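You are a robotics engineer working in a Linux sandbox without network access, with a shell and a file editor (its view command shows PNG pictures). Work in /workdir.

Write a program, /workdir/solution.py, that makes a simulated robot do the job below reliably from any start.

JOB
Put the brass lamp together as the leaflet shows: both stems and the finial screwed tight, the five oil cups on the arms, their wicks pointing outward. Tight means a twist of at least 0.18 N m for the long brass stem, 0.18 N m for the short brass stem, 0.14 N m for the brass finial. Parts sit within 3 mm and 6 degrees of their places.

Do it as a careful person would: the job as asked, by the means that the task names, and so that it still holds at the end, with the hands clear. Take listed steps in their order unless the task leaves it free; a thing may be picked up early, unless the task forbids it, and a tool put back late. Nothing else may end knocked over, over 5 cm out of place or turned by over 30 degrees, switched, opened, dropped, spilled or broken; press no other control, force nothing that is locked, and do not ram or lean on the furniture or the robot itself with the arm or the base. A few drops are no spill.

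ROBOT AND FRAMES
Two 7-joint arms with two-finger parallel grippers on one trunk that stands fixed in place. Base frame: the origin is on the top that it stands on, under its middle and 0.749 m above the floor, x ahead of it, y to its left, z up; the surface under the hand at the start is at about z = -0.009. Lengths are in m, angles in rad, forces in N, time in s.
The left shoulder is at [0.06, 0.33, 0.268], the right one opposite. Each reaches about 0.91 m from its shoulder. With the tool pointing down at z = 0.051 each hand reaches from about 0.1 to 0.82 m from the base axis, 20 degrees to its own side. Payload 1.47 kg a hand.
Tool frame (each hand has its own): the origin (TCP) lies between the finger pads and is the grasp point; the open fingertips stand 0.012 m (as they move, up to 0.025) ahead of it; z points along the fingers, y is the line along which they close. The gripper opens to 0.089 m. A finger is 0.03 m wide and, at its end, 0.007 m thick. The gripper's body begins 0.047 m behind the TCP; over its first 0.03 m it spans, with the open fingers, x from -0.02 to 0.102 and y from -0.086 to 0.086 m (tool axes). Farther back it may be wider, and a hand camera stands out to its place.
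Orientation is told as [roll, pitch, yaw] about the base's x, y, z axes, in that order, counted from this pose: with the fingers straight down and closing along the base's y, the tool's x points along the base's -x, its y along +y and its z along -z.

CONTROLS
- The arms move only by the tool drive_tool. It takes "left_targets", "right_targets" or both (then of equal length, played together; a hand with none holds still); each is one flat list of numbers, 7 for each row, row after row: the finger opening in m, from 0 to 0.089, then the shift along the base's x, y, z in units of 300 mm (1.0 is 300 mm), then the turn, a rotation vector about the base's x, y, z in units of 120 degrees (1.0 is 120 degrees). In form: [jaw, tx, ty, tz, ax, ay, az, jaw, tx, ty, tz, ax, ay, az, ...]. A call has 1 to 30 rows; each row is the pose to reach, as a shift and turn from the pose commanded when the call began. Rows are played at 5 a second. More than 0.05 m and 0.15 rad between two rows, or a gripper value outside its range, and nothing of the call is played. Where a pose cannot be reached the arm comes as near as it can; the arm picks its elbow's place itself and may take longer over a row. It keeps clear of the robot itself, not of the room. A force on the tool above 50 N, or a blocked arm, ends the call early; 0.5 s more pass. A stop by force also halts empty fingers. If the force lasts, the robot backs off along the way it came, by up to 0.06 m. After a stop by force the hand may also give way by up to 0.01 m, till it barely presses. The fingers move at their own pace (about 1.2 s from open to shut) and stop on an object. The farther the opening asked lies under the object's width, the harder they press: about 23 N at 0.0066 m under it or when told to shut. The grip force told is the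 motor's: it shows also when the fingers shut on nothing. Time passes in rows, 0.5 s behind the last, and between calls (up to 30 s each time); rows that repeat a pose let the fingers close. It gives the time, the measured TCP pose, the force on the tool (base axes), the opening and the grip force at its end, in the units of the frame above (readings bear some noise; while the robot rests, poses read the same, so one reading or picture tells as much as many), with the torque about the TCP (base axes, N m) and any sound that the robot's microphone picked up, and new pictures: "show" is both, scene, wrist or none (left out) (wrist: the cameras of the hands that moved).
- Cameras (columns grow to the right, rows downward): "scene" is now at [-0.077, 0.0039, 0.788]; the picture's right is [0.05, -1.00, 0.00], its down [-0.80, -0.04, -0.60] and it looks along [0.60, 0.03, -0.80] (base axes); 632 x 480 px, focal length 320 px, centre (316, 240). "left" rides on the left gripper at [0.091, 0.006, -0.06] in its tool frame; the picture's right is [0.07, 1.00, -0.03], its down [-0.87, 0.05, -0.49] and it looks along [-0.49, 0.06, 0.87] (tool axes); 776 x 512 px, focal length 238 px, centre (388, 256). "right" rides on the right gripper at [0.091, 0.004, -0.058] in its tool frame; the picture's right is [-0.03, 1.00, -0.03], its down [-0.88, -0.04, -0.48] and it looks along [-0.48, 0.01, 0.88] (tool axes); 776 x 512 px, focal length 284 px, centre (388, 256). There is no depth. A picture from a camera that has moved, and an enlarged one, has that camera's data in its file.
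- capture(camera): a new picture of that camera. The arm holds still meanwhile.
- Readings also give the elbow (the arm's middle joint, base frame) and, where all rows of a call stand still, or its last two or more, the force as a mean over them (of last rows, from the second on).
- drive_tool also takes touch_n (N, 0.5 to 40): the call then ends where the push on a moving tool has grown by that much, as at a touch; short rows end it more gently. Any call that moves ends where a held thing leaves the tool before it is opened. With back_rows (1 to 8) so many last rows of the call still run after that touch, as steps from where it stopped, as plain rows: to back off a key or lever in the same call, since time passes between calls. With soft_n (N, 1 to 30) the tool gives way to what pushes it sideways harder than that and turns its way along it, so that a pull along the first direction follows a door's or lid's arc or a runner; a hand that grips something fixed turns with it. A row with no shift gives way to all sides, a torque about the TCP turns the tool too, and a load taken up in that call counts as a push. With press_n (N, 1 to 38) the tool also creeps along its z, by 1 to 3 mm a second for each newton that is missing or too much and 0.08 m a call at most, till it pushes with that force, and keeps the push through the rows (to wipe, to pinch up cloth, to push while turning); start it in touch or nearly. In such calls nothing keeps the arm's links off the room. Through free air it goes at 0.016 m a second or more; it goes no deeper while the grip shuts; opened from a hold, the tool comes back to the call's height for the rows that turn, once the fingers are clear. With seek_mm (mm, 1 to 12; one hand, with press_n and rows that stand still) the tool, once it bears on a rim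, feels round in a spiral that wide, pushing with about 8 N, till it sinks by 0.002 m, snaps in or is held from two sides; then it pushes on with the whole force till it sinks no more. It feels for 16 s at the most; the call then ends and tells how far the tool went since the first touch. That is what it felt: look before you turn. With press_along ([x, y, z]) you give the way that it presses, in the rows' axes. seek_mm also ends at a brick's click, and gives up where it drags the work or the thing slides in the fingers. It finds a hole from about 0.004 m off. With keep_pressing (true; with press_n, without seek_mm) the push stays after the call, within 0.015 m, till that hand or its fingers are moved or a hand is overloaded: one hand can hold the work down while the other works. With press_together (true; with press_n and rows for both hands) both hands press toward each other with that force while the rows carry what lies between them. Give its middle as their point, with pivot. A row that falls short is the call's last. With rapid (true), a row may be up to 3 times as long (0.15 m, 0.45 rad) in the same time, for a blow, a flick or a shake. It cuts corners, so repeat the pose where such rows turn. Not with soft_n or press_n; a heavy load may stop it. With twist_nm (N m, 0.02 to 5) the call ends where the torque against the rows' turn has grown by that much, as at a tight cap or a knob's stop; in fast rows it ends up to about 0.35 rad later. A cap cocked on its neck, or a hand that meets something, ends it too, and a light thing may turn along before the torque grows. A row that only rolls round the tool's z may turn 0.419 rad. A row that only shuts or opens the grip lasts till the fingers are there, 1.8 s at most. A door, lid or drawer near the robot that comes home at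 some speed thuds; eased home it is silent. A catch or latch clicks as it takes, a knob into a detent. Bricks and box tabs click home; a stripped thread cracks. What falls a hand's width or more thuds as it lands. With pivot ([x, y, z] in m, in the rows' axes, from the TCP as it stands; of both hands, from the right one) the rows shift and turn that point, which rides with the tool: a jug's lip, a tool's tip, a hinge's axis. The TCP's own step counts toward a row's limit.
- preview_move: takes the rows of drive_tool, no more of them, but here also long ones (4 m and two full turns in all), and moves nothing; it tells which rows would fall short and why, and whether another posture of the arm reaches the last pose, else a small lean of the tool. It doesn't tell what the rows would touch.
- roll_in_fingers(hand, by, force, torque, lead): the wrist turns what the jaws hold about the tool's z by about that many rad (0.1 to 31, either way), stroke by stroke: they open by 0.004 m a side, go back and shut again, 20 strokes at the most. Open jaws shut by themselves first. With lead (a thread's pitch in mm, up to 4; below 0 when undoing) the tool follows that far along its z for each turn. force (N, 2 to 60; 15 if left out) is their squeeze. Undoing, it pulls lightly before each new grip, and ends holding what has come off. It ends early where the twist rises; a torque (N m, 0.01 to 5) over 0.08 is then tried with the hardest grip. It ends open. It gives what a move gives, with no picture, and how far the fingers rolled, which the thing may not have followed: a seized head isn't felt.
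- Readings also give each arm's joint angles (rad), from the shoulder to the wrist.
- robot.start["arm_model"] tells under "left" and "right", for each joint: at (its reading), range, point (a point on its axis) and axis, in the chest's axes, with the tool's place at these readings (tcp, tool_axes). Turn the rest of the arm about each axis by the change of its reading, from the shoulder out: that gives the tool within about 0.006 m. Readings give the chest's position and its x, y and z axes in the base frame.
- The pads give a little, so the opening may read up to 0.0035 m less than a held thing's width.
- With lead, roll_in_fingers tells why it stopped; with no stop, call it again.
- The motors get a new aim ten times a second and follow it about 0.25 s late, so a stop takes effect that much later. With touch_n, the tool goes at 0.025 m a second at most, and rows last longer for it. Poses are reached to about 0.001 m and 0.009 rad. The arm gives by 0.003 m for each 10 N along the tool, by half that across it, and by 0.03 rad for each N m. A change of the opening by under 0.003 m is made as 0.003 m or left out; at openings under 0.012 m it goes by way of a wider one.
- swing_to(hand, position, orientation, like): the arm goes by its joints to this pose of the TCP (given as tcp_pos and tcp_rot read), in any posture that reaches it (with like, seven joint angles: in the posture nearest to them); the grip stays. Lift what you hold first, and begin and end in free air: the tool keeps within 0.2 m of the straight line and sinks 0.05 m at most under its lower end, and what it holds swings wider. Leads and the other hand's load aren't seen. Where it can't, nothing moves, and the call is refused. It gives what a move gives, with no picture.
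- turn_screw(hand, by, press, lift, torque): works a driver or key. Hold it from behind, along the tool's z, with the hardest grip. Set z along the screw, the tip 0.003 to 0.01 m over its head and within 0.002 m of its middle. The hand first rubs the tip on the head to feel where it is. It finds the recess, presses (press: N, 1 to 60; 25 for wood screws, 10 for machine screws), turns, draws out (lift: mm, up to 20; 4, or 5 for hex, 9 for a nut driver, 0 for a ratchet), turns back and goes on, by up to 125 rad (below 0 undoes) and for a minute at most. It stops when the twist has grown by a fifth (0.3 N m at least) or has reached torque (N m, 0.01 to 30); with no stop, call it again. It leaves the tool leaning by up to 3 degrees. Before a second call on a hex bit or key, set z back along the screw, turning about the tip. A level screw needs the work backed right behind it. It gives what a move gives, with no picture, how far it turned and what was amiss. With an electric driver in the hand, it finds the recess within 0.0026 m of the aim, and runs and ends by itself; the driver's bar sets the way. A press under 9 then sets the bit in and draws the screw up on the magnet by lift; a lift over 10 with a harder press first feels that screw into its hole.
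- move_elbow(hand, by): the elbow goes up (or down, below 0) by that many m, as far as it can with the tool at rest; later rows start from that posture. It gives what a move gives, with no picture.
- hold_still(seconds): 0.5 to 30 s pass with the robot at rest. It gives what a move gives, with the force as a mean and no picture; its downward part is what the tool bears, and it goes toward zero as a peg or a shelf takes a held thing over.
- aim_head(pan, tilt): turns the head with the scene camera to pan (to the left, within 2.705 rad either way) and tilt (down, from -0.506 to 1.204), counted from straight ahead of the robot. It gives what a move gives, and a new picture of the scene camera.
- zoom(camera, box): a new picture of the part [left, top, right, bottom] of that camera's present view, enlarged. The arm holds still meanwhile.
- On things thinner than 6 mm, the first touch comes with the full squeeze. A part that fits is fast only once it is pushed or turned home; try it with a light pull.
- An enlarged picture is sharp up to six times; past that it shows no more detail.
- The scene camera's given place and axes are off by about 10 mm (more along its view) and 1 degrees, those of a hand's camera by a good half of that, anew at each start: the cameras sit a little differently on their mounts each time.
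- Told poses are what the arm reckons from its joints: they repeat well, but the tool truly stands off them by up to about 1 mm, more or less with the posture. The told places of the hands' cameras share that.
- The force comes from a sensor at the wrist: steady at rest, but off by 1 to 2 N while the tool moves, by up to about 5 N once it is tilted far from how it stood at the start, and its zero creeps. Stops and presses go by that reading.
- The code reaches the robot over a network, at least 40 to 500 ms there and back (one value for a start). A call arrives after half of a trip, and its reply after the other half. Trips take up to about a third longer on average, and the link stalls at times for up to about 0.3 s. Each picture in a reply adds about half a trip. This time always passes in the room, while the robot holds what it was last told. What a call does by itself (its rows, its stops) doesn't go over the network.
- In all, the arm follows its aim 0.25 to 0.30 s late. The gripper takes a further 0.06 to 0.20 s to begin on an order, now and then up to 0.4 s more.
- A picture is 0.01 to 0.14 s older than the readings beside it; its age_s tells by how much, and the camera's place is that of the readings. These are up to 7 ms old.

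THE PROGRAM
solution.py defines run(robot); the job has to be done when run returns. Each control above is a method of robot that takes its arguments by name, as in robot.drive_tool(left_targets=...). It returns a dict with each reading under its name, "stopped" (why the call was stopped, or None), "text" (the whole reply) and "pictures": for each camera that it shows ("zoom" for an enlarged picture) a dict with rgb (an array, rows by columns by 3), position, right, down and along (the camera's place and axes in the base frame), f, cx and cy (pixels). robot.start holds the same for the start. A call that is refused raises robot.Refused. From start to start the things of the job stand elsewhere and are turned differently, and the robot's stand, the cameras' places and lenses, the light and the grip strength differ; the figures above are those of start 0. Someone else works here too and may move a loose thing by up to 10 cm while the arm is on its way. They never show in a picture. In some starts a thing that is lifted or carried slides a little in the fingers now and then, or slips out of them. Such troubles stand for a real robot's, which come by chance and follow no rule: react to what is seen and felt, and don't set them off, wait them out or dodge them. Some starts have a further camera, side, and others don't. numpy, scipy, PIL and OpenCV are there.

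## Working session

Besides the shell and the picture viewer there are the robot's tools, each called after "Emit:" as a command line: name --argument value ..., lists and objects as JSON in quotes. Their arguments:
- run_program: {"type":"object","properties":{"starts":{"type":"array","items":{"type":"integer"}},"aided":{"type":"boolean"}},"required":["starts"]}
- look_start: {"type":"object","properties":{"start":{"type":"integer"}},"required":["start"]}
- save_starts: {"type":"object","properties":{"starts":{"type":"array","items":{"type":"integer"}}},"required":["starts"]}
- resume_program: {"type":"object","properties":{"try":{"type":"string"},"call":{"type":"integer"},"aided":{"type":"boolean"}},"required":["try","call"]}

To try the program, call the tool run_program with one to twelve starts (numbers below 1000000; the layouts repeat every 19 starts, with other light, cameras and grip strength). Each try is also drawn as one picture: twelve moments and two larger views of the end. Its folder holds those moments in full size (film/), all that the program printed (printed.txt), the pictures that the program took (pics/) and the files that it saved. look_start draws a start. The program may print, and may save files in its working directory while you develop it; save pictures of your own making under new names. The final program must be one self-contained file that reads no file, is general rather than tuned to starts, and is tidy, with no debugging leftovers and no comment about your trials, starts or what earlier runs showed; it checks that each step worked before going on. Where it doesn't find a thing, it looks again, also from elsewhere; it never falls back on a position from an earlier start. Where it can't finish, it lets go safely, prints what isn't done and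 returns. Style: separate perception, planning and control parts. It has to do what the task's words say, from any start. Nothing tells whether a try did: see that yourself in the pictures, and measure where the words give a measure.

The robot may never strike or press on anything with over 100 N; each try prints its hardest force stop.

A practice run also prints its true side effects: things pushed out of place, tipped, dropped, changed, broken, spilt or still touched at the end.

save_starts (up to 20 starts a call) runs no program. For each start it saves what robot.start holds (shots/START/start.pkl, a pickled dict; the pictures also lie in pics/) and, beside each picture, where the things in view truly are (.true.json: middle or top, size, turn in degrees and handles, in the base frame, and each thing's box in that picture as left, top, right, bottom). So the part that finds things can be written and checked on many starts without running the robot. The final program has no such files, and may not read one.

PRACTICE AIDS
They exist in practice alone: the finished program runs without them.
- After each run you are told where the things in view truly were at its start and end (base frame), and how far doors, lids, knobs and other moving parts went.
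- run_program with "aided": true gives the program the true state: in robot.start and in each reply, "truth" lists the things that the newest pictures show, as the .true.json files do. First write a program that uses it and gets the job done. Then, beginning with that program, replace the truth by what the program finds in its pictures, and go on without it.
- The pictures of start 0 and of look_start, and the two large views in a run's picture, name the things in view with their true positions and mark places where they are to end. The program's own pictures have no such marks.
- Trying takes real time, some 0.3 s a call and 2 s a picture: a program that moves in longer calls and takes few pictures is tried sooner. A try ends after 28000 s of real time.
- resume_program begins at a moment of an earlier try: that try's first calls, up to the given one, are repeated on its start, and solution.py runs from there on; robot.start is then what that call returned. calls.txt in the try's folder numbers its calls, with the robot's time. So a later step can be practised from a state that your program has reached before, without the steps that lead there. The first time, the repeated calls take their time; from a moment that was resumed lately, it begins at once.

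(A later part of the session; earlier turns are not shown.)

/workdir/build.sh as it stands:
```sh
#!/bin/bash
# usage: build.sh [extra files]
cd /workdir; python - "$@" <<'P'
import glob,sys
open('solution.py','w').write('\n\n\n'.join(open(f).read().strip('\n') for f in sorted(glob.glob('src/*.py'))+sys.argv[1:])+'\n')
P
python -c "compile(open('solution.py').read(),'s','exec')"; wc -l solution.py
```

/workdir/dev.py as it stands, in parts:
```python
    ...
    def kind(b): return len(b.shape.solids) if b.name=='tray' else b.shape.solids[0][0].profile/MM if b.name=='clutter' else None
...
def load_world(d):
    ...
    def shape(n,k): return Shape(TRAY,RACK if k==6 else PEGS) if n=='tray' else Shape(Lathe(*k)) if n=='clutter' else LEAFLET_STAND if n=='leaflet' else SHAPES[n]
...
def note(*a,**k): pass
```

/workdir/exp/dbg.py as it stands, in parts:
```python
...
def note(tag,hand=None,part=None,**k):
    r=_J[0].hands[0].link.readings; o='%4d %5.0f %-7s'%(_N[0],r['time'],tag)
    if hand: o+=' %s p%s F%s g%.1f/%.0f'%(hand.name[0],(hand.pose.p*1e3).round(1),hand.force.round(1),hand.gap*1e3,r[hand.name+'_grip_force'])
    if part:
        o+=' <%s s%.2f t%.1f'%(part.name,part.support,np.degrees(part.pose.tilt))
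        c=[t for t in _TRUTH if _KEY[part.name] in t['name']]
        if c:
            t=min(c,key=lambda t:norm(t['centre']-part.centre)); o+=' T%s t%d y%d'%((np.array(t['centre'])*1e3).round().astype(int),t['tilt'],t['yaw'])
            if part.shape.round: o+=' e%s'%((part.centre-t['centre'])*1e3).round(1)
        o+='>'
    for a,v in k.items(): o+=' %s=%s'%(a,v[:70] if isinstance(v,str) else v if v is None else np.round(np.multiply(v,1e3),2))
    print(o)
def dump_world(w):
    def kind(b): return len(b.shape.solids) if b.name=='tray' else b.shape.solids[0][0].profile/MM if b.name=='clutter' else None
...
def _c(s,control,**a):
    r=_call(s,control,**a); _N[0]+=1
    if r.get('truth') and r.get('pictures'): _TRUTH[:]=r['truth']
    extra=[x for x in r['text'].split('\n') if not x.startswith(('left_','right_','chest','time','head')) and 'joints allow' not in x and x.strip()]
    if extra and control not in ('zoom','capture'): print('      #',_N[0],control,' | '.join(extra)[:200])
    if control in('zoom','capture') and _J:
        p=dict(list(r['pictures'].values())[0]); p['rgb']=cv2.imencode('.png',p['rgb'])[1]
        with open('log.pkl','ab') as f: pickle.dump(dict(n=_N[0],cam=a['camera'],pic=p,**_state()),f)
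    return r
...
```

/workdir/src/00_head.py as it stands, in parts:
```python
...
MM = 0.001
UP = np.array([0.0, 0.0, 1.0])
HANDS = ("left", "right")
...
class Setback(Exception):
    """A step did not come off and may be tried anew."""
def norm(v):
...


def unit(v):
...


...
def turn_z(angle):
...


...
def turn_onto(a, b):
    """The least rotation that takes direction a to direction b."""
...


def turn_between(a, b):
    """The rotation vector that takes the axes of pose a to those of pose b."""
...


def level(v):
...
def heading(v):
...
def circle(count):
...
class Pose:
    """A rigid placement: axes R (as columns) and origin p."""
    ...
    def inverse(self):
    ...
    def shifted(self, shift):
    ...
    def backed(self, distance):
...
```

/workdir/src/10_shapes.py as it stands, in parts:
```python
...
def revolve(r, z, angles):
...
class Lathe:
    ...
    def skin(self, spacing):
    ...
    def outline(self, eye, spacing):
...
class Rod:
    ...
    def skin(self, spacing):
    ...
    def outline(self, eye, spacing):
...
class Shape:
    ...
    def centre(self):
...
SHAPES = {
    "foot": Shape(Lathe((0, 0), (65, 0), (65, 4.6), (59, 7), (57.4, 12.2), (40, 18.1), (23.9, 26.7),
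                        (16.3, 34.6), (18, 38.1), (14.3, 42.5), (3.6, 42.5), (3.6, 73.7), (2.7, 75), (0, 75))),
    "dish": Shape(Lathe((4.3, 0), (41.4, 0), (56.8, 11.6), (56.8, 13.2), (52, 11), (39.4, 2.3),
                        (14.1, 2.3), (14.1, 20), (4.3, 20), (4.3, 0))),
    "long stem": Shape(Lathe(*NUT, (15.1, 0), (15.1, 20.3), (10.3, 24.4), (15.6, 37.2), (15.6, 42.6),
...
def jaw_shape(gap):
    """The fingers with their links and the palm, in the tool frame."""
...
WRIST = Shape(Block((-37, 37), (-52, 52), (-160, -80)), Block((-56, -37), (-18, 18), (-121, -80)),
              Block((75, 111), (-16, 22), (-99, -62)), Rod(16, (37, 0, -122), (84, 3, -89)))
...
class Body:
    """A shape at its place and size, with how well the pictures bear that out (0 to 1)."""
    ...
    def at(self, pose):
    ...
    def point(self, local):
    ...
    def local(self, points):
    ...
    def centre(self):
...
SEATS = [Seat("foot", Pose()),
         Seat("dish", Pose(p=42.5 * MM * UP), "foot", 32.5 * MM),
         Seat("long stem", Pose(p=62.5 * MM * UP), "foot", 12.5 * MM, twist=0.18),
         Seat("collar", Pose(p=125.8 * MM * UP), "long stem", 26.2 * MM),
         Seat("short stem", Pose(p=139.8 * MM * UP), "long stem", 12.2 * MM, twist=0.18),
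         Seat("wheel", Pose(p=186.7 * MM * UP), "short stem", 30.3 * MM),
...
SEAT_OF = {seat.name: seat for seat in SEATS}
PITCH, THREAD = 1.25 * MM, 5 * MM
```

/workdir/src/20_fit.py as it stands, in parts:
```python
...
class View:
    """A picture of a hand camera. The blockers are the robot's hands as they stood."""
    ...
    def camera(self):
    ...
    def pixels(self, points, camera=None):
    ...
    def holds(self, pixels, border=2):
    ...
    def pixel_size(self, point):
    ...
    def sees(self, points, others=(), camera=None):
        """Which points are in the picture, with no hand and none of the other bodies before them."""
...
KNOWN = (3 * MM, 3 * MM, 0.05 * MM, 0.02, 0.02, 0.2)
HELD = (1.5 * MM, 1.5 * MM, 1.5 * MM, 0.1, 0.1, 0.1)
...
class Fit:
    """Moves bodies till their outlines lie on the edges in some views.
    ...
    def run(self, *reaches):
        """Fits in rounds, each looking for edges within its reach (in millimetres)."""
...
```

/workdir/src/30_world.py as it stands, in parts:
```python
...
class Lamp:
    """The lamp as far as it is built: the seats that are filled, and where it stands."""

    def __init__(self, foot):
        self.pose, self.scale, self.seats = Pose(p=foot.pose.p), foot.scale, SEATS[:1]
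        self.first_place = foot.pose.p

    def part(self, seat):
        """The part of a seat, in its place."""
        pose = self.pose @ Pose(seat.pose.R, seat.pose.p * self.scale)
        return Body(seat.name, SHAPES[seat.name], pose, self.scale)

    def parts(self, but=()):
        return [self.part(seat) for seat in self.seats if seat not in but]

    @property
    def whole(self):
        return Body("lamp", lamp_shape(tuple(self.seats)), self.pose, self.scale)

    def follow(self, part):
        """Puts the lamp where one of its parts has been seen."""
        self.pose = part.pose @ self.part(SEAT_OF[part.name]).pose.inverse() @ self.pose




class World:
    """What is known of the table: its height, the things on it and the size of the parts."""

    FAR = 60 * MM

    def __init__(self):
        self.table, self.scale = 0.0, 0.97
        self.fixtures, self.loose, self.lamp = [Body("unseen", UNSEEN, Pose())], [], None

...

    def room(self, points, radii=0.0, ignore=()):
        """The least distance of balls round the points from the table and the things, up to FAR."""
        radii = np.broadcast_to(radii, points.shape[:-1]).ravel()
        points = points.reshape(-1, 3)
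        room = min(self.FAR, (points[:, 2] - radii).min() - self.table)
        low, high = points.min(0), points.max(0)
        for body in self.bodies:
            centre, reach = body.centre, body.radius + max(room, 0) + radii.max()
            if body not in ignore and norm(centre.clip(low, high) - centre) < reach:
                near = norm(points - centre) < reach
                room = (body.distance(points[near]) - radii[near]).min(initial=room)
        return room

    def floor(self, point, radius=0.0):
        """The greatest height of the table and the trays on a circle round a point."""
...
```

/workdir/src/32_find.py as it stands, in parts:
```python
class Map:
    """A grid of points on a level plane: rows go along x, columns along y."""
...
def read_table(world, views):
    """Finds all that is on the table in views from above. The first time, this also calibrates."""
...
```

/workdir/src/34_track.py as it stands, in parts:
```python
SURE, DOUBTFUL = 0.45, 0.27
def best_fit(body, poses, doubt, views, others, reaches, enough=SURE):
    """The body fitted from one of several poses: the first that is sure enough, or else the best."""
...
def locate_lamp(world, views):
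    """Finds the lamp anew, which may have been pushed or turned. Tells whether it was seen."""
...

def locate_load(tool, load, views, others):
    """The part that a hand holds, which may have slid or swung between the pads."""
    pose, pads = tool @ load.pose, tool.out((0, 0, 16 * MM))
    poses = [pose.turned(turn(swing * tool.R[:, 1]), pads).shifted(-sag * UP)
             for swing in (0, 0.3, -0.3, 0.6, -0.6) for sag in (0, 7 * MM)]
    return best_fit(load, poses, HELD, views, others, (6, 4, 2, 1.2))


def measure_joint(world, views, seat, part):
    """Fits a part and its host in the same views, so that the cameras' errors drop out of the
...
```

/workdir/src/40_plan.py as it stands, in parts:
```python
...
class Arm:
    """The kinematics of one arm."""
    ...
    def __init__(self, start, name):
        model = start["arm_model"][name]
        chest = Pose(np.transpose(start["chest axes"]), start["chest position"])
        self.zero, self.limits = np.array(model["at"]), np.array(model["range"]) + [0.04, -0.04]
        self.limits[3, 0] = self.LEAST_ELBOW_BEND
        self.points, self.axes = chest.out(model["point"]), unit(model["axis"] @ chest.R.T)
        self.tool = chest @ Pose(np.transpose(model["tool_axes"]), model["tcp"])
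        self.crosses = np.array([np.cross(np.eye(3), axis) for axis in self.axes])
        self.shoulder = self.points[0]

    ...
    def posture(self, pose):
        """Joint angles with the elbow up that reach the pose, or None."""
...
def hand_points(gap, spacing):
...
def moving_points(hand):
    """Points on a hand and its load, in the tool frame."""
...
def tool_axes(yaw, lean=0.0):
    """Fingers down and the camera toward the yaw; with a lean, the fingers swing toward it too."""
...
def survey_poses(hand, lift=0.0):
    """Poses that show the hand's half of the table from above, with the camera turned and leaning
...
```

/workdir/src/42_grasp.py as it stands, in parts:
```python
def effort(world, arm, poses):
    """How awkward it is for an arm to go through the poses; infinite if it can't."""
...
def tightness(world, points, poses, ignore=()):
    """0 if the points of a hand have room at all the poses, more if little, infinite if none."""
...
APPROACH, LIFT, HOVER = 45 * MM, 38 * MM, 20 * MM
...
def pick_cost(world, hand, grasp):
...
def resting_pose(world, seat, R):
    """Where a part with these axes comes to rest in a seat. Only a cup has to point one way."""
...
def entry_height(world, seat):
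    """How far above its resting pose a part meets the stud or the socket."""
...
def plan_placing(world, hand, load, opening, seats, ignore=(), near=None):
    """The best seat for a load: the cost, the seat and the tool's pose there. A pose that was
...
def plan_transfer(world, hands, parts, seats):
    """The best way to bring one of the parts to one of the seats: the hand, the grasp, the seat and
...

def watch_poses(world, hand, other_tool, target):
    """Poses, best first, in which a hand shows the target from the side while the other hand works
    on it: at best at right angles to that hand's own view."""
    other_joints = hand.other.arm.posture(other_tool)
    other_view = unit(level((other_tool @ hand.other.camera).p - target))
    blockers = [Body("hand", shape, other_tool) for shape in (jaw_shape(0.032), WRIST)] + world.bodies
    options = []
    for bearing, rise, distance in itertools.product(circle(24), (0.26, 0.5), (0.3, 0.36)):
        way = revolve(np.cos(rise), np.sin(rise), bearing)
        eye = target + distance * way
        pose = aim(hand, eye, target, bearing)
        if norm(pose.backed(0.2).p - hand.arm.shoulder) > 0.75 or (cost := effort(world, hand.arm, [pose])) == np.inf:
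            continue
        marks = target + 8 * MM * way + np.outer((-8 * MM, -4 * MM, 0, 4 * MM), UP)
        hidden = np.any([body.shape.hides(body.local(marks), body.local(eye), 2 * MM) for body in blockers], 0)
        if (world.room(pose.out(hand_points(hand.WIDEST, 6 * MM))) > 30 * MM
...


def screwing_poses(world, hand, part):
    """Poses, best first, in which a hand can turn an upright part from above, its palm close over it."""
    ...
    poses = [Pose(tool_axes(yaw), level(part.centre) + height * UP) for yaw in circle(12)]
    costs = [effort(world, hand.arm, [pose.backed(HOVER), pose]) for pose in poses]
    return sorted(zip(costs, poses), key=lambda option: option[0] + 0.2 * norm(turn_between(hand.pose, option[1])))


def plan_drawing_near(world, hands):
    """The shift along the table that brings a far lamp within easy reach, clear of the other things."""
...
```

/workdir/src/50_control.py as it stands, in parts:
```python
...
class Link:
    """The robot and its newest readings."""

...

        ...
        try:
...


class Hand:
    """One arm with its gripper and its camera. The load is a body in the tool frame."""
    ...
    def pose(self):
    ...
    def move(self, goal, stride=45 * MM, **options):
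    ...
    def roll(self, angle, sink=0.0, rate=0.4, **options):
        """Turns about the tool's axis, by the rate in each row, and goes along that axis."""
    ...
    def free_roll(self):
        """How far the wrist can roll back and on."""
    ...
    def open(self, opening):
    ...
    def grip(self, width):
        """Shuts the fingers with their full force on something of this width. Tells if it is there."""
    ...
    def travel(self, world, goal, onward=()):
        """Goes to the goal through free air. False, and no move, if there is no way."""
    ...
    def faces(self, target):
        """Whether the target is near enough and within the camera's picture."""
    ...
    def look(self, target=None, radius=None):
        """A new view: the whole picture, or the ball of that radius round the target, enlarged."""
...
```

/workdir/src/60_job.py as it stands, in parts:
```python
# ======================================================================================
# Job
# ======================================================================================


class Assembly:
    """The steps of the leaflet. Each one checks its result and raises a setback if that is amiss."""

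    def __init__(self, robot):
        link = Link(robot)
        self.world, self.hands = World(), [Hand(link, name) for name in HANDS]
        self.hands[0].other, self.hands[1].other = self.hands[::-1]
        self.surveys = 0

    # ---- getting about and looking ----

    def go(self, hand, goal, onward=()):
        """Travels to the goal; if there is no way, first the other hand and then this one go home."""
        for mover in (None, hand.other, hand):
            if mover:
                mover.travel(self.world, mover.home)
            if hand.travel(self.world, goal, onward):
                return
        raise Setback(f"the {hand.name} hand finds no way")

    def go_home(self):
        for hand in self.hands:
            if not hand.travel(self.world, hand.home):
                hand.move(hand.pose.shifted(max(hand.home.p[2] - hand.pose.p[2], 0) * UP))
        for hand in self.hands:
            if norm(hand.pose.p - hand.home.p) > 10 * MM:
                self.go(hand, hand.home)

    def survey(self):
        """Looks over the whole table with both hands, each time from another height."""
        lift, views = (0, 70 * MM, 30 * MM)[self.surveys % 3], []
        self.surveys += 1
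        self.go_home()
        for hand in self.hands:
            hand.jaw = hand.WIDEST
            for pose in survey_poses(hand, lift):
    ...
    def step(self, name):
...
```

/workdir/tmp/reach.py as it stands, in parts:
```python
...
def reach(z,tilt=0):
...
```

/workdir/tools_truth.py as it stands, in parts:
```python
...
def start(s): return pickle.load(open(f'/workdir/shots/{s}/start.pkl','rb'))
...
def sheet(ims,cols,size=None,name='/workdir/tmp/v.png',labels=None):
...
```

```bash
cd /workdir && cat >> dev.py <<'P'
def read_log(run):
    d=glob.glob('/workdir/runs/%s*'%run)[0] if not run.startswith('/') else run
    out={}
    with open(d+'/log.pkl','rb') as f:
        while 1:
            try: e=pickle.load(f); out[e['n']]=e
            except EOFError: break
    return out
def log_world(e):
    d=e['world']; w=load_world(d)
    if d[3]:
        R,p,seats,first=d[3][:4]; w.lamp=Lamp(Body('foot',SHAPES['foot'],Pose(p=first),w.scale)); w.lamp.pose=Pose(R,p); w.lamp.seats=[SEATS[i] for i in seats]
    return w
def log_hands(e):
    import types
    link=Link(types.SimpleNamespace(start=start(0))); L,R=H=[Hand(link,h) for h in HANDS]; L.other,R.other=R,L
    link.readings.update(e['readings'])
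    for h,d in zip(H,e['hands']):
        h.arm=Arm(link.readings,h.name) if 'arm_model' in e['readings'] else h.arm
        h.jaw=d['jaw']; h.lens.mount=Pose(*d['mount']); h.lens.wood=d['wood']; h.told_camera=Pose(*d['told']); h.wide.f=d['f']
        h.load=d['load'] and Body(d['load'][0],SHAPES[d['load'][0]],Pose(*d['load'][1:]),e['world'][1])
    return H
def log_view(e):
    H=log_hands(e); h=H[HANDS.index(e['cam'])]; p=dict(e['pic']); p['rgb']=cv2.imdecode(p['rgb'],1)
    return View(p,h.lens,[Body('hand',jaw_shape(round(x.gap,3)),x.pose) for x in (h,h.other)]+[Body('hand',WRIST,h.other.pose)])
def log_loads(e): return [h.load.at(h.pose@h.load.pose) for h in log_hands(e) if h.load]
def show_log(L,ns,cols=4,size=400):
    ims=[]; ns=[n for n in ns if n in L]
    for n in ns:
        e=L[n]; v=log_view(e); w=log_world(e); k=size/max(v.size)
        im=cv2.resize(v.rgb,None,fx=k,fy=k,interpolation=cv2.INTER_AREA); B=w.parts+log_loads(e)
        for b in B:
            if not v.holds(v.pixels(b.centre),-b.radius/abs(v.pixel_size(b.centre))): continue
            r=b.shape.outline(b.local(v.camera.p),max(abs(v.pixel_size(b.centre))/k*4,.3*MM)); P=b.point(r[:,:3]); ok=v.sees(P,[o for o in B if o is not b])
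            for u,y in (v.pixels(P[ok])+.5)*k-.5: im[min(int(y+.5),im.shape[0]-1),min(int(u+.5),im.shape[1]-1)]=(0,255,255) if b in w.loose or b not in B[len(w.parts):] else (255,0,255)
        ims.append(im)
    sheet(ims,cols,size,labels=['%d %s'%(n,L[n]['cam']) for n in ns])
P
cat > sl.py <<'P'
from dev import *
import os
if os.path.exists('tmp/v.png'): os.remove('tmp/v.png')
L=read_log(sys.argv[1]); ns=[]
for a in sys.argv[2].split(','):
    x=a.split('-'); ns+=range(int(x[0]),int(x[-1])+1)
show_log(L,ns,*map(int,sys.argv[3:]))
P
python sl.py 017_start29 206-213 3 500
```

```text
(no output)
```

View /workdir/tmp/v.png

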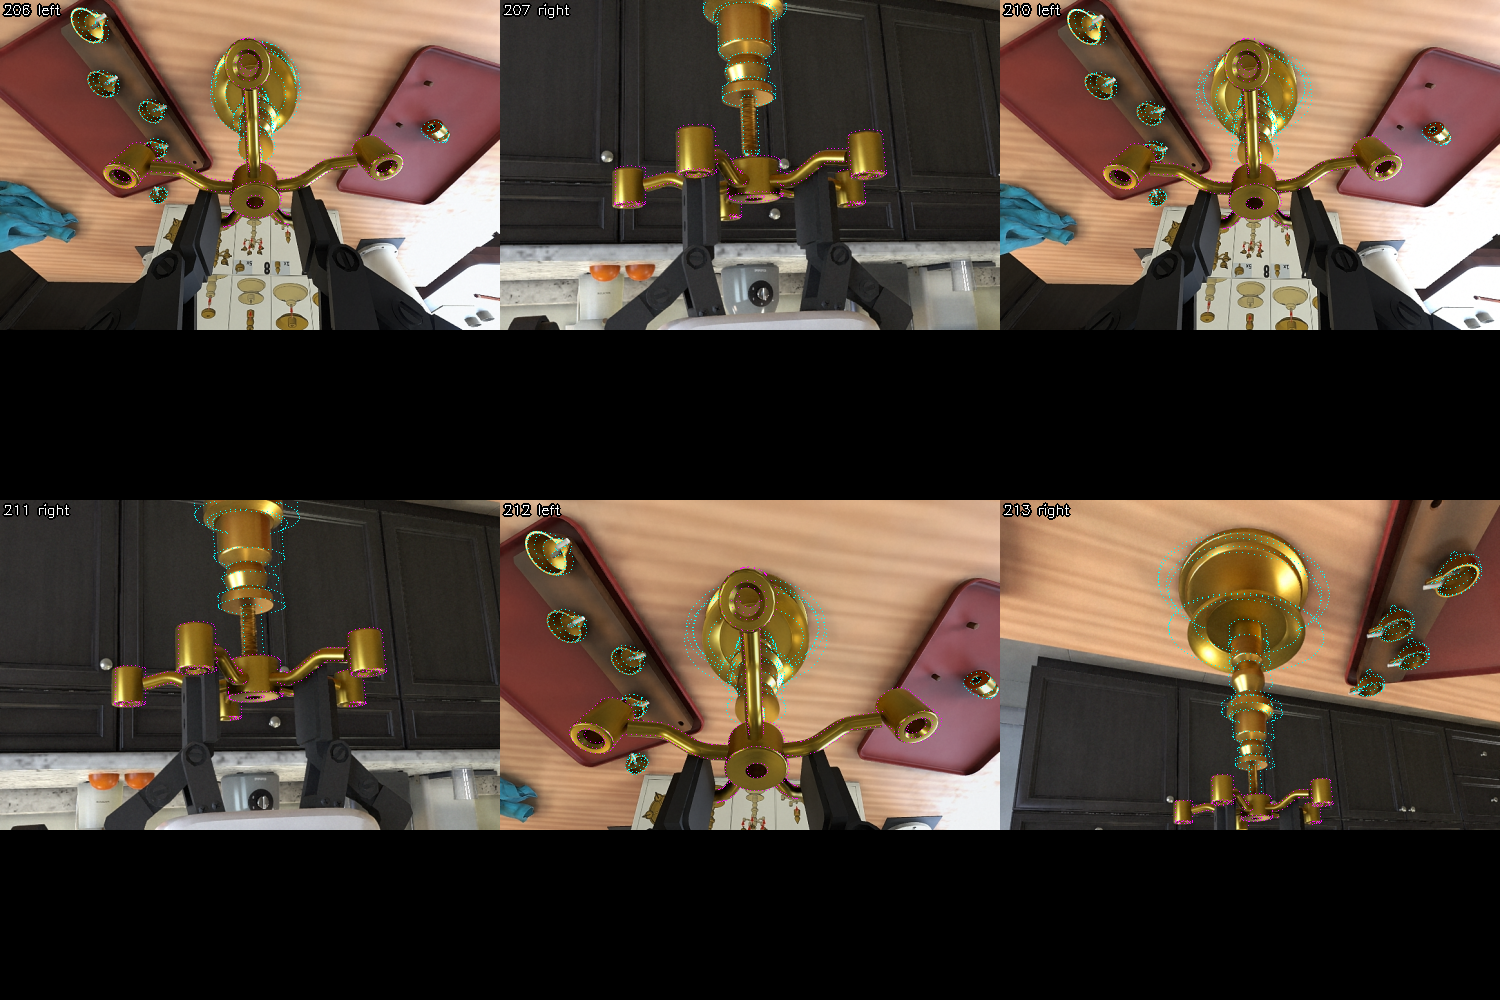

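```bash
cd /workdir && python - <<'P'
from dev import *
L=read_log('017_start29')
for n in (130,160,193,204,207,210):
    n=min(L,key=lambda k:abs(k-n)); R=L[n]['world'][3][0]; print(n,np.abs(R@R.T-np.eye(3)).max())
P
grep -l roll_in_fingers runs/*/calls.txt; grep -h "roll_in_fingers" runs/*/calls.txt | head -8 | cut -c1-200; grep -h -i "rolled\|fingers rolled" runs/00*/printed.txt | cut -c1-300 | head; ls runs
```

```text
129 1.190571574660737e-08
160 0.00018604411169764745
193 0.0046615020439557675
204 0.02352583630027083
207 0.12329596216100147
210 0.7884380672106326
runs/010_start1/calls.txt
runs/013_start1/calls.txt
88 205.4 s roll_in_fingers
89 265.4 s roll_in_fingers
90 326.6 s roll_in_fingers
141 231.2 s roll_in_fingers
002_start1
003_start0
003_start2
003_start3
006_start1
007_start1
008_start1
009_start1
010_start1
011_start1
012_start1
013_start1
014_start0
015_start0
016_start13
016_start21
016_start22
016_start26
016_start27
016_start29
016_start30
016_start31
016_start35
017_start13
017_start22
017_start29
```

```bash
cd /workdir && python - <<'P'
import re
def sub(f,a,b):
    s=open(f).read(); assert s.count(a)==1,(f,a,s.count(a)); open(f,'w').write(s.replace(a,b))
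open('ed.py','w').write('''def sub(f,a,b):
    f='/workdir/src/'+f if '/' not in f else f
    s=open(f).read(); assert s.count(a)==1,(f,a,s.count(a)); open(f,'w').write(s.replace(a,b))
def between(f,a,b,new):
    """replace from the start of a up to the start of b (None: the end)"""
    f='/workdir/src/'+f if '/' not in f else f
    s=open(f).read(); assert s.count(a)==1,(f,a,s.count(a)); i=s.index(a); j=s.index(b,i+1) if b else len(s); open(f,'w').write(s[:i]+new+s[j:])
''')
from ed import *
between('30_world.py','    def follow(self, part):','class World','''    @property
    def next_seats(self):
        """The free seats of the leaflet's next step."""
        free = [seat for seat in SEATS if seat not in self.seats]
        return [seat for seat in free if seat.name == free[0].name]

    def follow(self, part):
        """Puts the lamp where one of the parts on its axis has been seen."""
        self.pose = Pose(turn_z(heading(part.pose.R[:, 0])), part.pose.p - SEAT_OF[part.name].pose.p * self.scale)

    def bears(self, seat, part, rise=0.0):
        """Whether the part sits in the seat, or up to that rise above it."""
        place = self.part(seat).pose
        off, skew = part.pose.p - place.p, norm(turn_between(place, part.pose))
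        straight = skew < np.radians(4) if seat.name == "cup" else part.pose.tilt < np.radians(4) or rise
        return bool(straight) and norm(level(off)) < 2 * MM + rise / 4 and -3 * MM < off[2] < 2 * MM + rise


''')
sub('30_world.py','''    def room(self, points''','''    @property
    def wanted(self):
        """The loose parts for the next step: those on the lamp first, then from the lowest up."""
        parts = [part for part in self.loose if part.name == self.lamp.next_seats[0].name]
        return sorted(parts, key=lambda part: (part.centre[2] < self.table + 0.1, part.centre[2]))

    def room(self, points''')
open('src/60_job.py','w').write('''# ======================================================================================
# Job
# ======================================================================================


class Assembly:
    """The steps of the leaflet. Each one checks its result and raises a setback if that is amiss."""

    PATIENCE = 14

    def __init__(self, robot):
        link = Link(robot)
        self.world, self.hands = World(), [Hand(link, name) for name in HANDS]
        self.hands[0].other, self.hands[1].other = self.hands[::-1]
        self.surveys, self.done = 0, False

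    # ---- getting about and looking ----

    def go(self, hand, goal, onward=()):
        """Travels to the goal; if there is no way, first the other hand and then this one go home."""
        for mover in (None, hand.other, hand):
            if mover:
                mover.travel(self.world, mover.home)
            if hand.travel(self.world, goal, onward):
                return
        raise Setback(f"the {hand.name} hand finds no way")

    def go_home(self):
        for hand in self.hands:
            if not hand.travel(self.world, hand.home):
                hand.move(hand.pose.shifted(max(hand.home.p[2] - hand.pose.p[2], 0) * UP), touch_n=8)
        for hand in self.hands:
            if norm(hand.pose.p - hand.home.p) > 10 * MM:
                self.go(hand, hand.home)

    def views_of(self, target, radius):
        return [hand.look(target, radius) for hand in self.hands if hand.faces(target)]

    def post_watch(self, hand, other_tool, target, rises=(0.26, 0.5)):
        """Brings a hand to where its camera shows the target from another side than the other hand's."""
        for pose in watch_poses(self.world, hand, other_tool, target, rises)[:6]:
            if hand.travel(self.world, pose):
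                return hand.open(hand.WIDEST)
        return self.go(hand, hand.home)

    def side_views(self, body, rises=(0.5, 0.8)):
        """Views of a body from two sides."""
        for hand in self.hands:
            self.post_watch(hand, hand.other.pose, body.centre, rises)
        return self.views_of(body.centre, body.radius + 40 * MM)

    def survey(self):
        """Looks over the whole table with both hands, each time from another height."""
        lift, views = (0, 70 * MM, 30 * MM)[self.surveys % 3], []
        self.surveys += 1
        self.go_home()
        for hand in self.hands:
            hand.jaw = hand.WIDEST
            for pose in survey_poses(hand, lift):
                if self.world.room(pose.out(moving_points(hand))) > 20 * MM and hand.travel(self.world, pose):
                    views.append(hand.look())
            self.go(hand, hand.home)
        read_table(self.world, views)
        note("survey", lacking=str(dict(self.world.lacking)))

    def check_lamp(self):
        whole = self.world.lamp.whole
        views = self.views_of(whole.centre, whole.radius + 10 * MM)
        if not locate_lamp(self.world, views):
            locate_lamp(self.world, [hand.look() for hand in self.hands])

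    def check_part(self, hand, part):
        """Looks closely at a loose part. It is forgotten if it is not there."""
        world = self.world
        world.loose.remove(part)
        seen = locate_part(part, [hand.look(part.centre, part.radius + 25 * MM)], world.bodies)
        note("look", hand, seen, moved=seen.centre - part.centre)
        if seen.support < SURE:
            raise Setback(f"the {part.name} is no longer where it was")
        part.pose = seen.pose
        world.loose.append(part)

    # ---- taking a part ----

    def take(self, hand, grasp):
        world, part, planned = self.world, grasp.part, grasp.tool
        hand.jaw = grasp.opening
        self.go(hand, planned.backed(APPROACH), [planned, planned.shifted(LIFT * UP)])
        self.check_part(hand, part)
        change = norm(grasp.tool.p - planned.p) + 0.05 * norm(turn_between(planned, grasp.tool))
        if change > 15 * MM or change > 4 * MM and pick_cost(world, hand, grasp) == np.inf:
            raise Setback(f"the {part.name} has shifted")
        world.loose.remove(part)
        above = grasp.tool.backed(APPROACH)
        hand.follow(straight(hand.pose, above, 4 * MM) + straight(above, grasp.tool, 4 * MM), touch_n=5)
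        short = (grasp.tool.p - hand.pose.p) @ grasp.tool.z
        note("down", hand, short=short)
        if short > 4 * MM or not hand.grip(grasp.width):
            note("missed", hand, width=grasp.width)
            self.let_go(hand, grasp.opening)
            raise Setback(f"the fingers missed the {part.name}")
        note("grip", hand, width=grasp.width)
        hand.load = part.at(hand.pose.inverse() @ part.pose)
        hand.move(hand.pose.shifted(LIFT * UP), 8 * MM)
        self.check_load(hand, [hand.look(hand.pose.out(hand.load.centre), part.radius + 10 * MM)])

    def check_load(self, hand, views):
        """The part in a hand, as the views show it."""
        if not hand.holds:
            raise Setback(f"the {hand.load.name} has slipped out")
        part = locate_load(hand.pose, hand.load, views, self.world.parts)
        note("load", hand, part, moved=(hand.pose.inverse() @ part.pose).p - hand.load.pose.p)
        if part.support < DOUBTFUL:
            raise Setback(f"the {part.name} is not seen in the fingers")
        hand.load = part.at(hand.pose.inverse() @ part.pose)
        return part

    def let_go(self, hand, opening):
        hand.open(opening)
        hand.move(hand.pose.backed(APPROACH), 12 * MM)

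    def lay_down(self, hand):
        """Puts the load on a free spot, lying so that it can be taken anew."""
        for tool in itertools.islice(laying_poses(self.world, hand), 8):
            if hand.travel(self.world, tool.shifted(LIFT * UP), [tool]):
                hand.move(tool, 4 * MM, touch_n=3)
                part = hand.load.at(hand.pose @ hand.load.pose)
                self.let_go(hand, hand.gap + 12 * MM)
                self.world.loose.append(part)
                return self.check_part(hand, part)
        raise Setback(f"there is no room to lay the {hand.load.name} down")

    # ---- putting it in its place ----

    def insert(self, hand, seat):
        """Lines the load up with its stud or socket, by the views of both hands, and lets it down."""
        world, entry, misses, slack = self.world, entry_height(self.world, seat), 0, 0.5 * MM
        for _ in range(24):
            views = self.views_of(hand.pose.out(hand.load.pose.p), max(hand.load.radius + 5 * MM, 45 * MM))
            part = self.check_load(hand, views)
            if not measure_joint(world, views, seat, part):
                self.check_lamp()
                if not measure_joint(world, views, seat, part):
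                    raise Setback(f"the place of the {seat.name} is not in sight")
            hand.load = part.at(hand.pose.inverse() @ part.pose)
            rest = resting_pose(world, seat, part.pose.R)
            height, aside = (part.pose.p - rest.p)[2], norm(level(part.pose.p - rest.p))
            note("joint", hand, part, off=part.pose.p - rest.p, turn=np.degrees(turn_between(rest, part.pose)) / 1e3)
            if aside < 2 * MM and height < 1.8 * MM:
                return
            if aside < 2 * MM and height < entry - 2.5 * MM:
                hand.move(rest.shifted(height * UP) @ hand.load.pose.inverse())
                hand.move(hand.pose.shifted(-height * UP), 1.3 * MM, touch_n=6)
                continue
            if height < entry + 1.5 * MM:
                hand.move(hand.pose.shifted((entry + 4 * MM - height) * UP), 5 * MM)
                misses, slack = misses + 1, 0.5 * MM
            over = rest.shifted(revolve(0.5 * MM * max(misses - 1, 0), entry + 4 * MM, 2.4 * misses))
            if (norm((over.p - part.pose.p) * (1, 1, 0.3)) > slack
                    or norm(turn_between(over, part.pose)) > np.radians(1.5) * slack / MM):
                hand.move(over @ hand.load.pose.inverse(), 8 * MM)
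                slack += 0.15 * MM
            else:
                hand.move(hand.pose.shifted(-height * UP), 1.3 * MM, touch_n=3)
        raise Setback(f"the {seat.name} does not go into its place")

    def confirm(self, seat, part):
        """Measures how a part that no hand holds sits on the lamp. It is forgotten if it is not there."""
        views = self.views_of(part.centre, part.radius + 15 * MM)
        Fit({part: HELD}, views, self.world.lamp.parts()).run(5, 3)
        seen = measure_joint(self.world, views, seat, part)
        rest = self.world.lamp.part(seat).pose
        note("confirm", None, part, off=part.pose.p - rest.p, turn=np.degrees(turn_between(rest, part.pose)) / 1e3)
        if not seen:
            self.world.loose.remove(part)
            raise Setback(f"the {seat.name} is not seen in its place")

    def draw_near(self, hand):
        """Slides a far lamp, which the hand holds, within easy reach."""
        shift = plan_drawing_near(self.world, self.hands)
        if norm(shift):
            start = hand.pose
            hand.move(start.shifted(shift), 3 * MM, touch_n=16)
            self.world.lamp.pose = self.world.lamp.pose.shifted(level(hand.pose.p - start.p))
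            note("drawn", hand, shift=shift)

    def mount(self, hand, grasp, seat, tool):
        """Takes a part and puts it in its place."""
        world, part = self.world, grasp.part
        note("plan", hand, kind=part.name + str(grasp.kind[1:]), place=np.multiply(grasp.kind[0].place, MM))
        joint = world.lamp.part(seat).point(seat.entry * UP)
        self.post_watch(hand.other, tool.shifted(entry_height(world, seat) * UP), joint)
        self.take(hand, grasp)
        self.check_lamp()
        opening = grasp.width + 10 * MM
        _, seat, tool = plan_placing(world, hand, hand.load, opening, world.lamp.next_seats, near=tool)
        if seat is None:
            raise Setback(f"the {part.name} can't be put in place as it is held")
        self.go(hand, tool.shifted((entry_height(world, seat) + HOVER) * UP), [tool])
        self.insert(hand, seat)
        if part.name == "dish":
            self.draw_near(hand)
        part.pose = hand.pose @ hand.load.pose
        world.loose.append(part)
        self.let_go(hand, opening)
        self.confirm(seat, part)

    # ---- screwing ----

    def screw(self, seat, part):
        """Screws down a part that stands on its stud."""
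        world = self.world
        options = {hand: screwing_poses(world, hand, part) for hand in self.hands}
        hand = min(self.hands, key=lambda hand: options[hand][0][0] + norm(hand.pose.p - part.centre))
        width = 2 * norm(level(part.local(part.skin(3 * MM)))).max() * part.scale
        self.post_watch(hand.other, options[hand][0][1], part.pose.p)
        hand.jaw = width + 30 * MM
        if not any(cost < np.inf and hand.travel(world, pose.backed(HOVER), [pose]) for cost, pose in options[hand]):
            raise Setback(f"no hand gets over the {seat.name}")
        self.confirm(seat, part)
        above, first_roll = hand.pose, hand.free_roll[0]
        height = screwing_poses(world, hand, part)[0][1].p[2]
        hand.jaw = width + 14 * MM
        try:
            hand.move(Pose(turn_onto(above.z, -UP) @ above.R, level(world.lamp.pose.p) + height * UP), 4 * MM,
                      touch_n=5)
            tight = self.run_down(hand, width) and self.tighten(hand, seat, width)
        finally:
            hand.open(width + 30 * MM)
            hand.move(hand.pose.shifted((above.p - hand.pose.p) * UP), 12 * MM)
            hand.roll(hand.free_roll[0] - first_roll)
        part.pose = world.lamp.part(seat).pose.shifted(MM * UP)
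        self.confirm(seat, part)
        if not (tight and world.lamp.bears(seat, part)):
            raise Setback(f"the {seat.name} is not screwed tight")

    def run_down(self, hand, width):
        """Turns the part between the fingers, stroke by stroke. Tells whether the twist rose."""
        for _ in range(8):
            hand.roll(hand.free_roll[0])
            hand.grip(width)
            free, angle = hand.torque, hand.free_roll[1]
            stopped = hand.roll(angle, round(angle / (2 * np.pi) * PITCH, 3), twist_nm=0.1)
            note("rolled", hand, twist=(hand.torque - free) / 1e3)
            hand.open(width + 10 * MM)
            if stopped:
                return True
        return False

    def tighten(self, hand, seat, width):
        """Turns on slowly till the wrist feels well over the twist that makes the part tight.
        The pads alone would slip on a stem, so there the palm presses on its stud as well."""
        hand.roll(min(hand.free_roll[1] - 2.5, 0))
        stem = seat.name != "finial"
        if stem:
            hand.move(hand.pose.shifted(-10 * MM * UP), 1.3 * MM, touch_n=3)
        for margin in (1.8, 1.5, 1.2) if stem else (1.4, 1.2, 1.1):
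            free = hand.torque
            hand.grip(width)
            stopped = hand.roll(0.7, rate=0.05, twist_nm=margin * seat.twist, **{"press_n": 14} if stem else {})
            note("tight", hand, twist=(hand.torque - free) / 1e3, margin=margin / 1e3)
            hand.open(width + 10 * MM)
            if stopped and "torque" in stopped:
                return True
        return False

    # ---- the whole job ----

    def inspect(self):
        """Looks at the finished lamp from two sides. A cup that is amiss counts as loose again."""
        world, lamp = self.world, self.world.lamp
        views = self.side_views(lamp.part(SEAT_OF["wheel"]))
        for seat in [seat for seat in lamp.seats if seat.name == "cup"]:
            lamp.seats = [other for other in lamp.seats if other is not seat]
            cup = lamp.part(seat)
            Fit({cup: HELD}, views, lamp.parts()).run(4, 2)
            seen = measure_joint(world, views, seat, cup)
            rest = lamp.part(seat).pose
            note("inspect", None, cup, off=cup.pose.p - rest.p, turn=np.degrees(turn_between(rest, cup.pose)) / 1e3)
            if seen and lamp.bears(seat, cup):
                lamp.seats.append(seat)
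            elif seen:
                world.loose.append(cup)
        self.done = not lamp.next_seats

    def advance(self):
        """Does the next thing that the lamp needs."""
        world, lamp = self.world, self.world.lamp
        for hand in self.hands:
            if hand.load and hand.holds:
                return self.lay_down(hand)
            hand.load = None
        if lamp and not lamp.next_seats:
            return self.inspect()
        if not lamp or not world.wanted:
            return self.survey()
        for seat, part in itertools.product(lamp.next_seats, world.wanted):
            if lamp.bears(seat, part, 1.5 * THREAD * bool(seat.twist)):
                if seat.twist:
                    self.screw(seat, part)
                if seat.name == "wheel":
                    lamp.follow(part)
                world.loose.remove(part)
                return lamp.seats.append(seat)
        for part in world.wanted:
            if plan := plan_transfer(world, self.hands, [part], lamp.next_seats):
                return self.mount(*plan)
        raise Setback(f"there is no way to take the {part.name}")

    def work(self):
        """Goes on till the lamp is done or one step has failed too often."""
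        tries = Counter()
        while not self.done and max(tries.values(), default=0) < self.PATIENCE:
            tries[len(self.world.lamp.seats) if self.world.lamp else 0] += 1
            try:
                self.advance()
            except Setback as setback:
                print(f"Setback: {setback}.")
                note("SETBACK", why=str(setback))


def run(robot):
    job = Assembly(robot)
    job.work()
    job.go_home()
''')
sub('34_track.py','def locate_load(','''def locate_part(part, views, others):
    """A loose part near the place where it was last seen. One that lies on its side may have rolled."""
    rolls = (0, 0.25, -0.25, 0.5, -0.5, 0.75, -0.75, 1, -1) if part.shape.round and part.pose.tilt > 1 else (0,)
    sideways = unit(np.cross(UP, part.pose.z))
    poses = [part.pose.shifted(roll * 25 * MM * sideways) for roll in rolls]
    return best_fit(part, poses, KNOWN, views, others, (6, 4, 2, 1.2), enough=0.55)


def locate_load(''')
sub('42_grasp.py','''    costs = [effort(world, hand.arm, [pose.backed(HOVER), pose]) for pose in poses]
''','''    costs = [effort(world, hand.arm, [pose.backed(HOVER), pose]) + min(effort(world, hand.arm, [pose.backed(0.09)]), 2)
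             for pose in poses]
''')
sub('exp/dbg.py','''    print(o)
''','''    say(o)
def say(*a):
    with open('notes.txt','a') as f: print(*a,file=f)
''')
sub('exp/dbg.py',"print('      #',_N[0],control,' | '.join(extra)[:200])","say('      #',_N[0],control,' | '.join(x.split('; the commanded')[0] for x in extra)[:200])")
sub('exp/dbg.py',"    if r.get('truth') and r.get('pictures'): _TRUTH[:]=r['truth']\n","    if r.get('truth') and r.get('pictures'): _TRUTH[:]=r['truth']+[t for t in _TRUTH if t['name'] not in [u['name'] for u in r['truth']]]\n")
P
./build.sh exp/dbg.py; python - <<'P'
import sys; sys.path.insert(0,'/workdir')
from dev import *
L=read_log('017_start29'); print(L[193]['readings']['truth'][:3]); print([t['name'] for t in L[212]['readings']['truth']])
P
sed -n 1,60p tmp/p1.py
```

```text
2060 solution.py
[{'name': 'brass lamp foot', 'centre': [0.572, 0.027, 0.037], 'size': [0.132, 0.132, 0.076], 'yaw': -32.0, 'tilt': 0, 'foot_top_z': [-0.001, 0.075]}, {'name': 'brass drip dish', 'centre': [0.572, 0.027, 0.052], 'size': [0.116, 0.116, 0.021], 'yaw': -4.0, 'tilt': 0, 'foot_top_z': [0.042, 0.063]}, {'name': 'brass collar', 'centre': [0.573, 0.027, 0.134], 'size': [0.043, 0.041, 0.014], 'yaw': -27.0, 'tilt': 0, 'foot_top_z': [0.127, 0.141]}]
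['brass lamp foot', 'brass drip dish', 'brass collar', 'brass arm wheel', 'brass oil cup', 'brass oil cup', 'brass oil cup', 'brass oil cup', 'brass oil cup', 'long brass stem', 'short brass stem', 'brass finial', 'brass lamp leaflet', 'red cup tray', 'red stem tray']
exec(open('/workdir/dev.py').read())
def settle(part):
    if part.shape.round:
        z=part.pose.z*(-1 if part.name=='collar' and part.pose.z[2]<0 else 1); c=part.centre
        R=turn_z(heading(z))@turn_y(angle_between(z,UP)); part.pose=Pose(R,c-R@part.shape.centre*part.scale)
for n in map(int,sys.argv[1:]):
    w=load_world(n); foot=[b for b in w.loose if b.name=='foot'][0]; w.loose.remove(foot); w.lamp=Lamp(foot)
    hands=fake_hands(n); print(n,foot.pose.p,[round(norm(level(foot.pose.p-h.arm.shoulder)),2) for h in hands])
    for b in w.loose: settle(b)
    for i in range(11):
        name=SEATS[i+1].name; seats=[s for s in SEATS if s.name==name and s not in w.lamp.seats]; t=time.time()
        parts=sorted([b for b in w.loose if b.name==name],key=lambda b:b.centre[2]-.01*b.pose.tilt)[:1]
        r=plan_transfer(w,hands,parts,seats)
        if r is None: print('  ',name,'NO PLAN',round(time.time()-t,1)); w.loose.remove(parts[0]); w.lamp.seats=w.lamp.seats+seats[:1]; continue
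        h,g,seat,tool=r; t1=time.time()-t
        W=watch_poses(w,h.other,tool.shifted(entry_height(w,seat)*UP),w.lamp.part(seat).pose.p+seat.entry*w.scale*UP)
        print('   %-10s %s h%.0f lean %d depth %.0f spare %.0f slant %.0f cost %.1f pick %.1f place %.1f camaz %.0f | watch %d az %s  %.1fs %.1fs'%(name,h.name,g.kind[0].place[2],g.kind[1],g.kind[2],(g.opening-g.width)*1e3,np.degrees(angle_between(g.tool.z,-UP)),g.cost,pick_cost(w,h,g),plan_placing(w,h,g.part.at(g.pose.inverse()),g.width+.01,[seat],[g.part])[0],np.degrees(heading((tool@h.camera).p-tool.p)),len(W),W and round(np.degrees(heading(W[0].p-tool.p))),t1,time.time()-t-t1),flush=True)
        w.loose.remove(g.part); w.lamp.seats=w.lamp.seats+[seat]
```

```bash
cd /workdir && python - <<'P'
from ed import *
sub('42_grasp.py','def watch_poses(world, hand, other_tool, target):','''RESTING_TILTS = {"dish": (0,), "wheel": (0,), "collar": (0, 180), "cup": (45,), "finial": (0, 97),
                 "long stem": (0, 89), "short stem": (0, 92)}


def laying_poses(world, hand):
    """Poses of the tool, best first, in which its load rests on a free spot of the table or of a
    tray, as nearly as can be the way that it should lie."""
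    load, points = hand.load, hand_points(hand.gap + 12 * MM, 3 * MM)
    spots, axes = [], []
    for spot in Map((0.5, 0.25 * hand.side, 0), (0.12, 0.21), 30 * MM).points.reshape(-1, 3):
        spot = spot + world.floor(spot) * UP
        disc = spot + revolve(np.linspace(0, load.radius + 25 * MM, 6)[:, None], 8 * MM, circle(24))
        if world.room(disc) > 5 * MM:
            spots.append((3 * norm(level(spot - hand.home.p)) - 20 * world.room(disc + 60 * MM * UP), spot))
    for yaw, lean in itertools.product(circle(12), np.radians(np.arange(-70, 71, 5))):
        R = tool_axes(yaw, lean)
        amiss = np.abs(Pose(R @ load.pose.R).tilt - np.radians(RESTING_TILTS[load.name])).min()
        axes.append((8 * amiss + lean ** 2, R))
    for (_, spot), (_, R) in sorted(itertools.product(spots, axes), key=lambda pair: pair[0][0] + pair[1][0])[:3000]:
        part = load.at(Pose(R) @ load.pose)
        tool = Pose(R, spot - level(part.centre) + (MM - part.lowest) * UP)
        poses = [tool.shifted(LIFT * UP), tool, tool.backed(APPROACH)]
        if tightness(world, points, poses) < np.inf and effort(world, hand.arm, poses) < 1:
            yield tool


def watch_poses(world, hand, other_tool, target, rises):''')
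sub('42_grasp.py','itertools.product(circle(24), (0.26, 0.5), (0.3, 0.36))','itertools.product(circle(24), rises, (0.3, 0.36))')
sub('42_grasp.py','''    other_joints = hand.other.arm.posture(other_tool)
''','''    other_joints = hand.other.arm.posture(other_tool)
    other_joints = hand.other.joints if other_joints is None else other_joints
''')
P
./build.sh exp/dbg.py
```

```text
2087 solution.py
```

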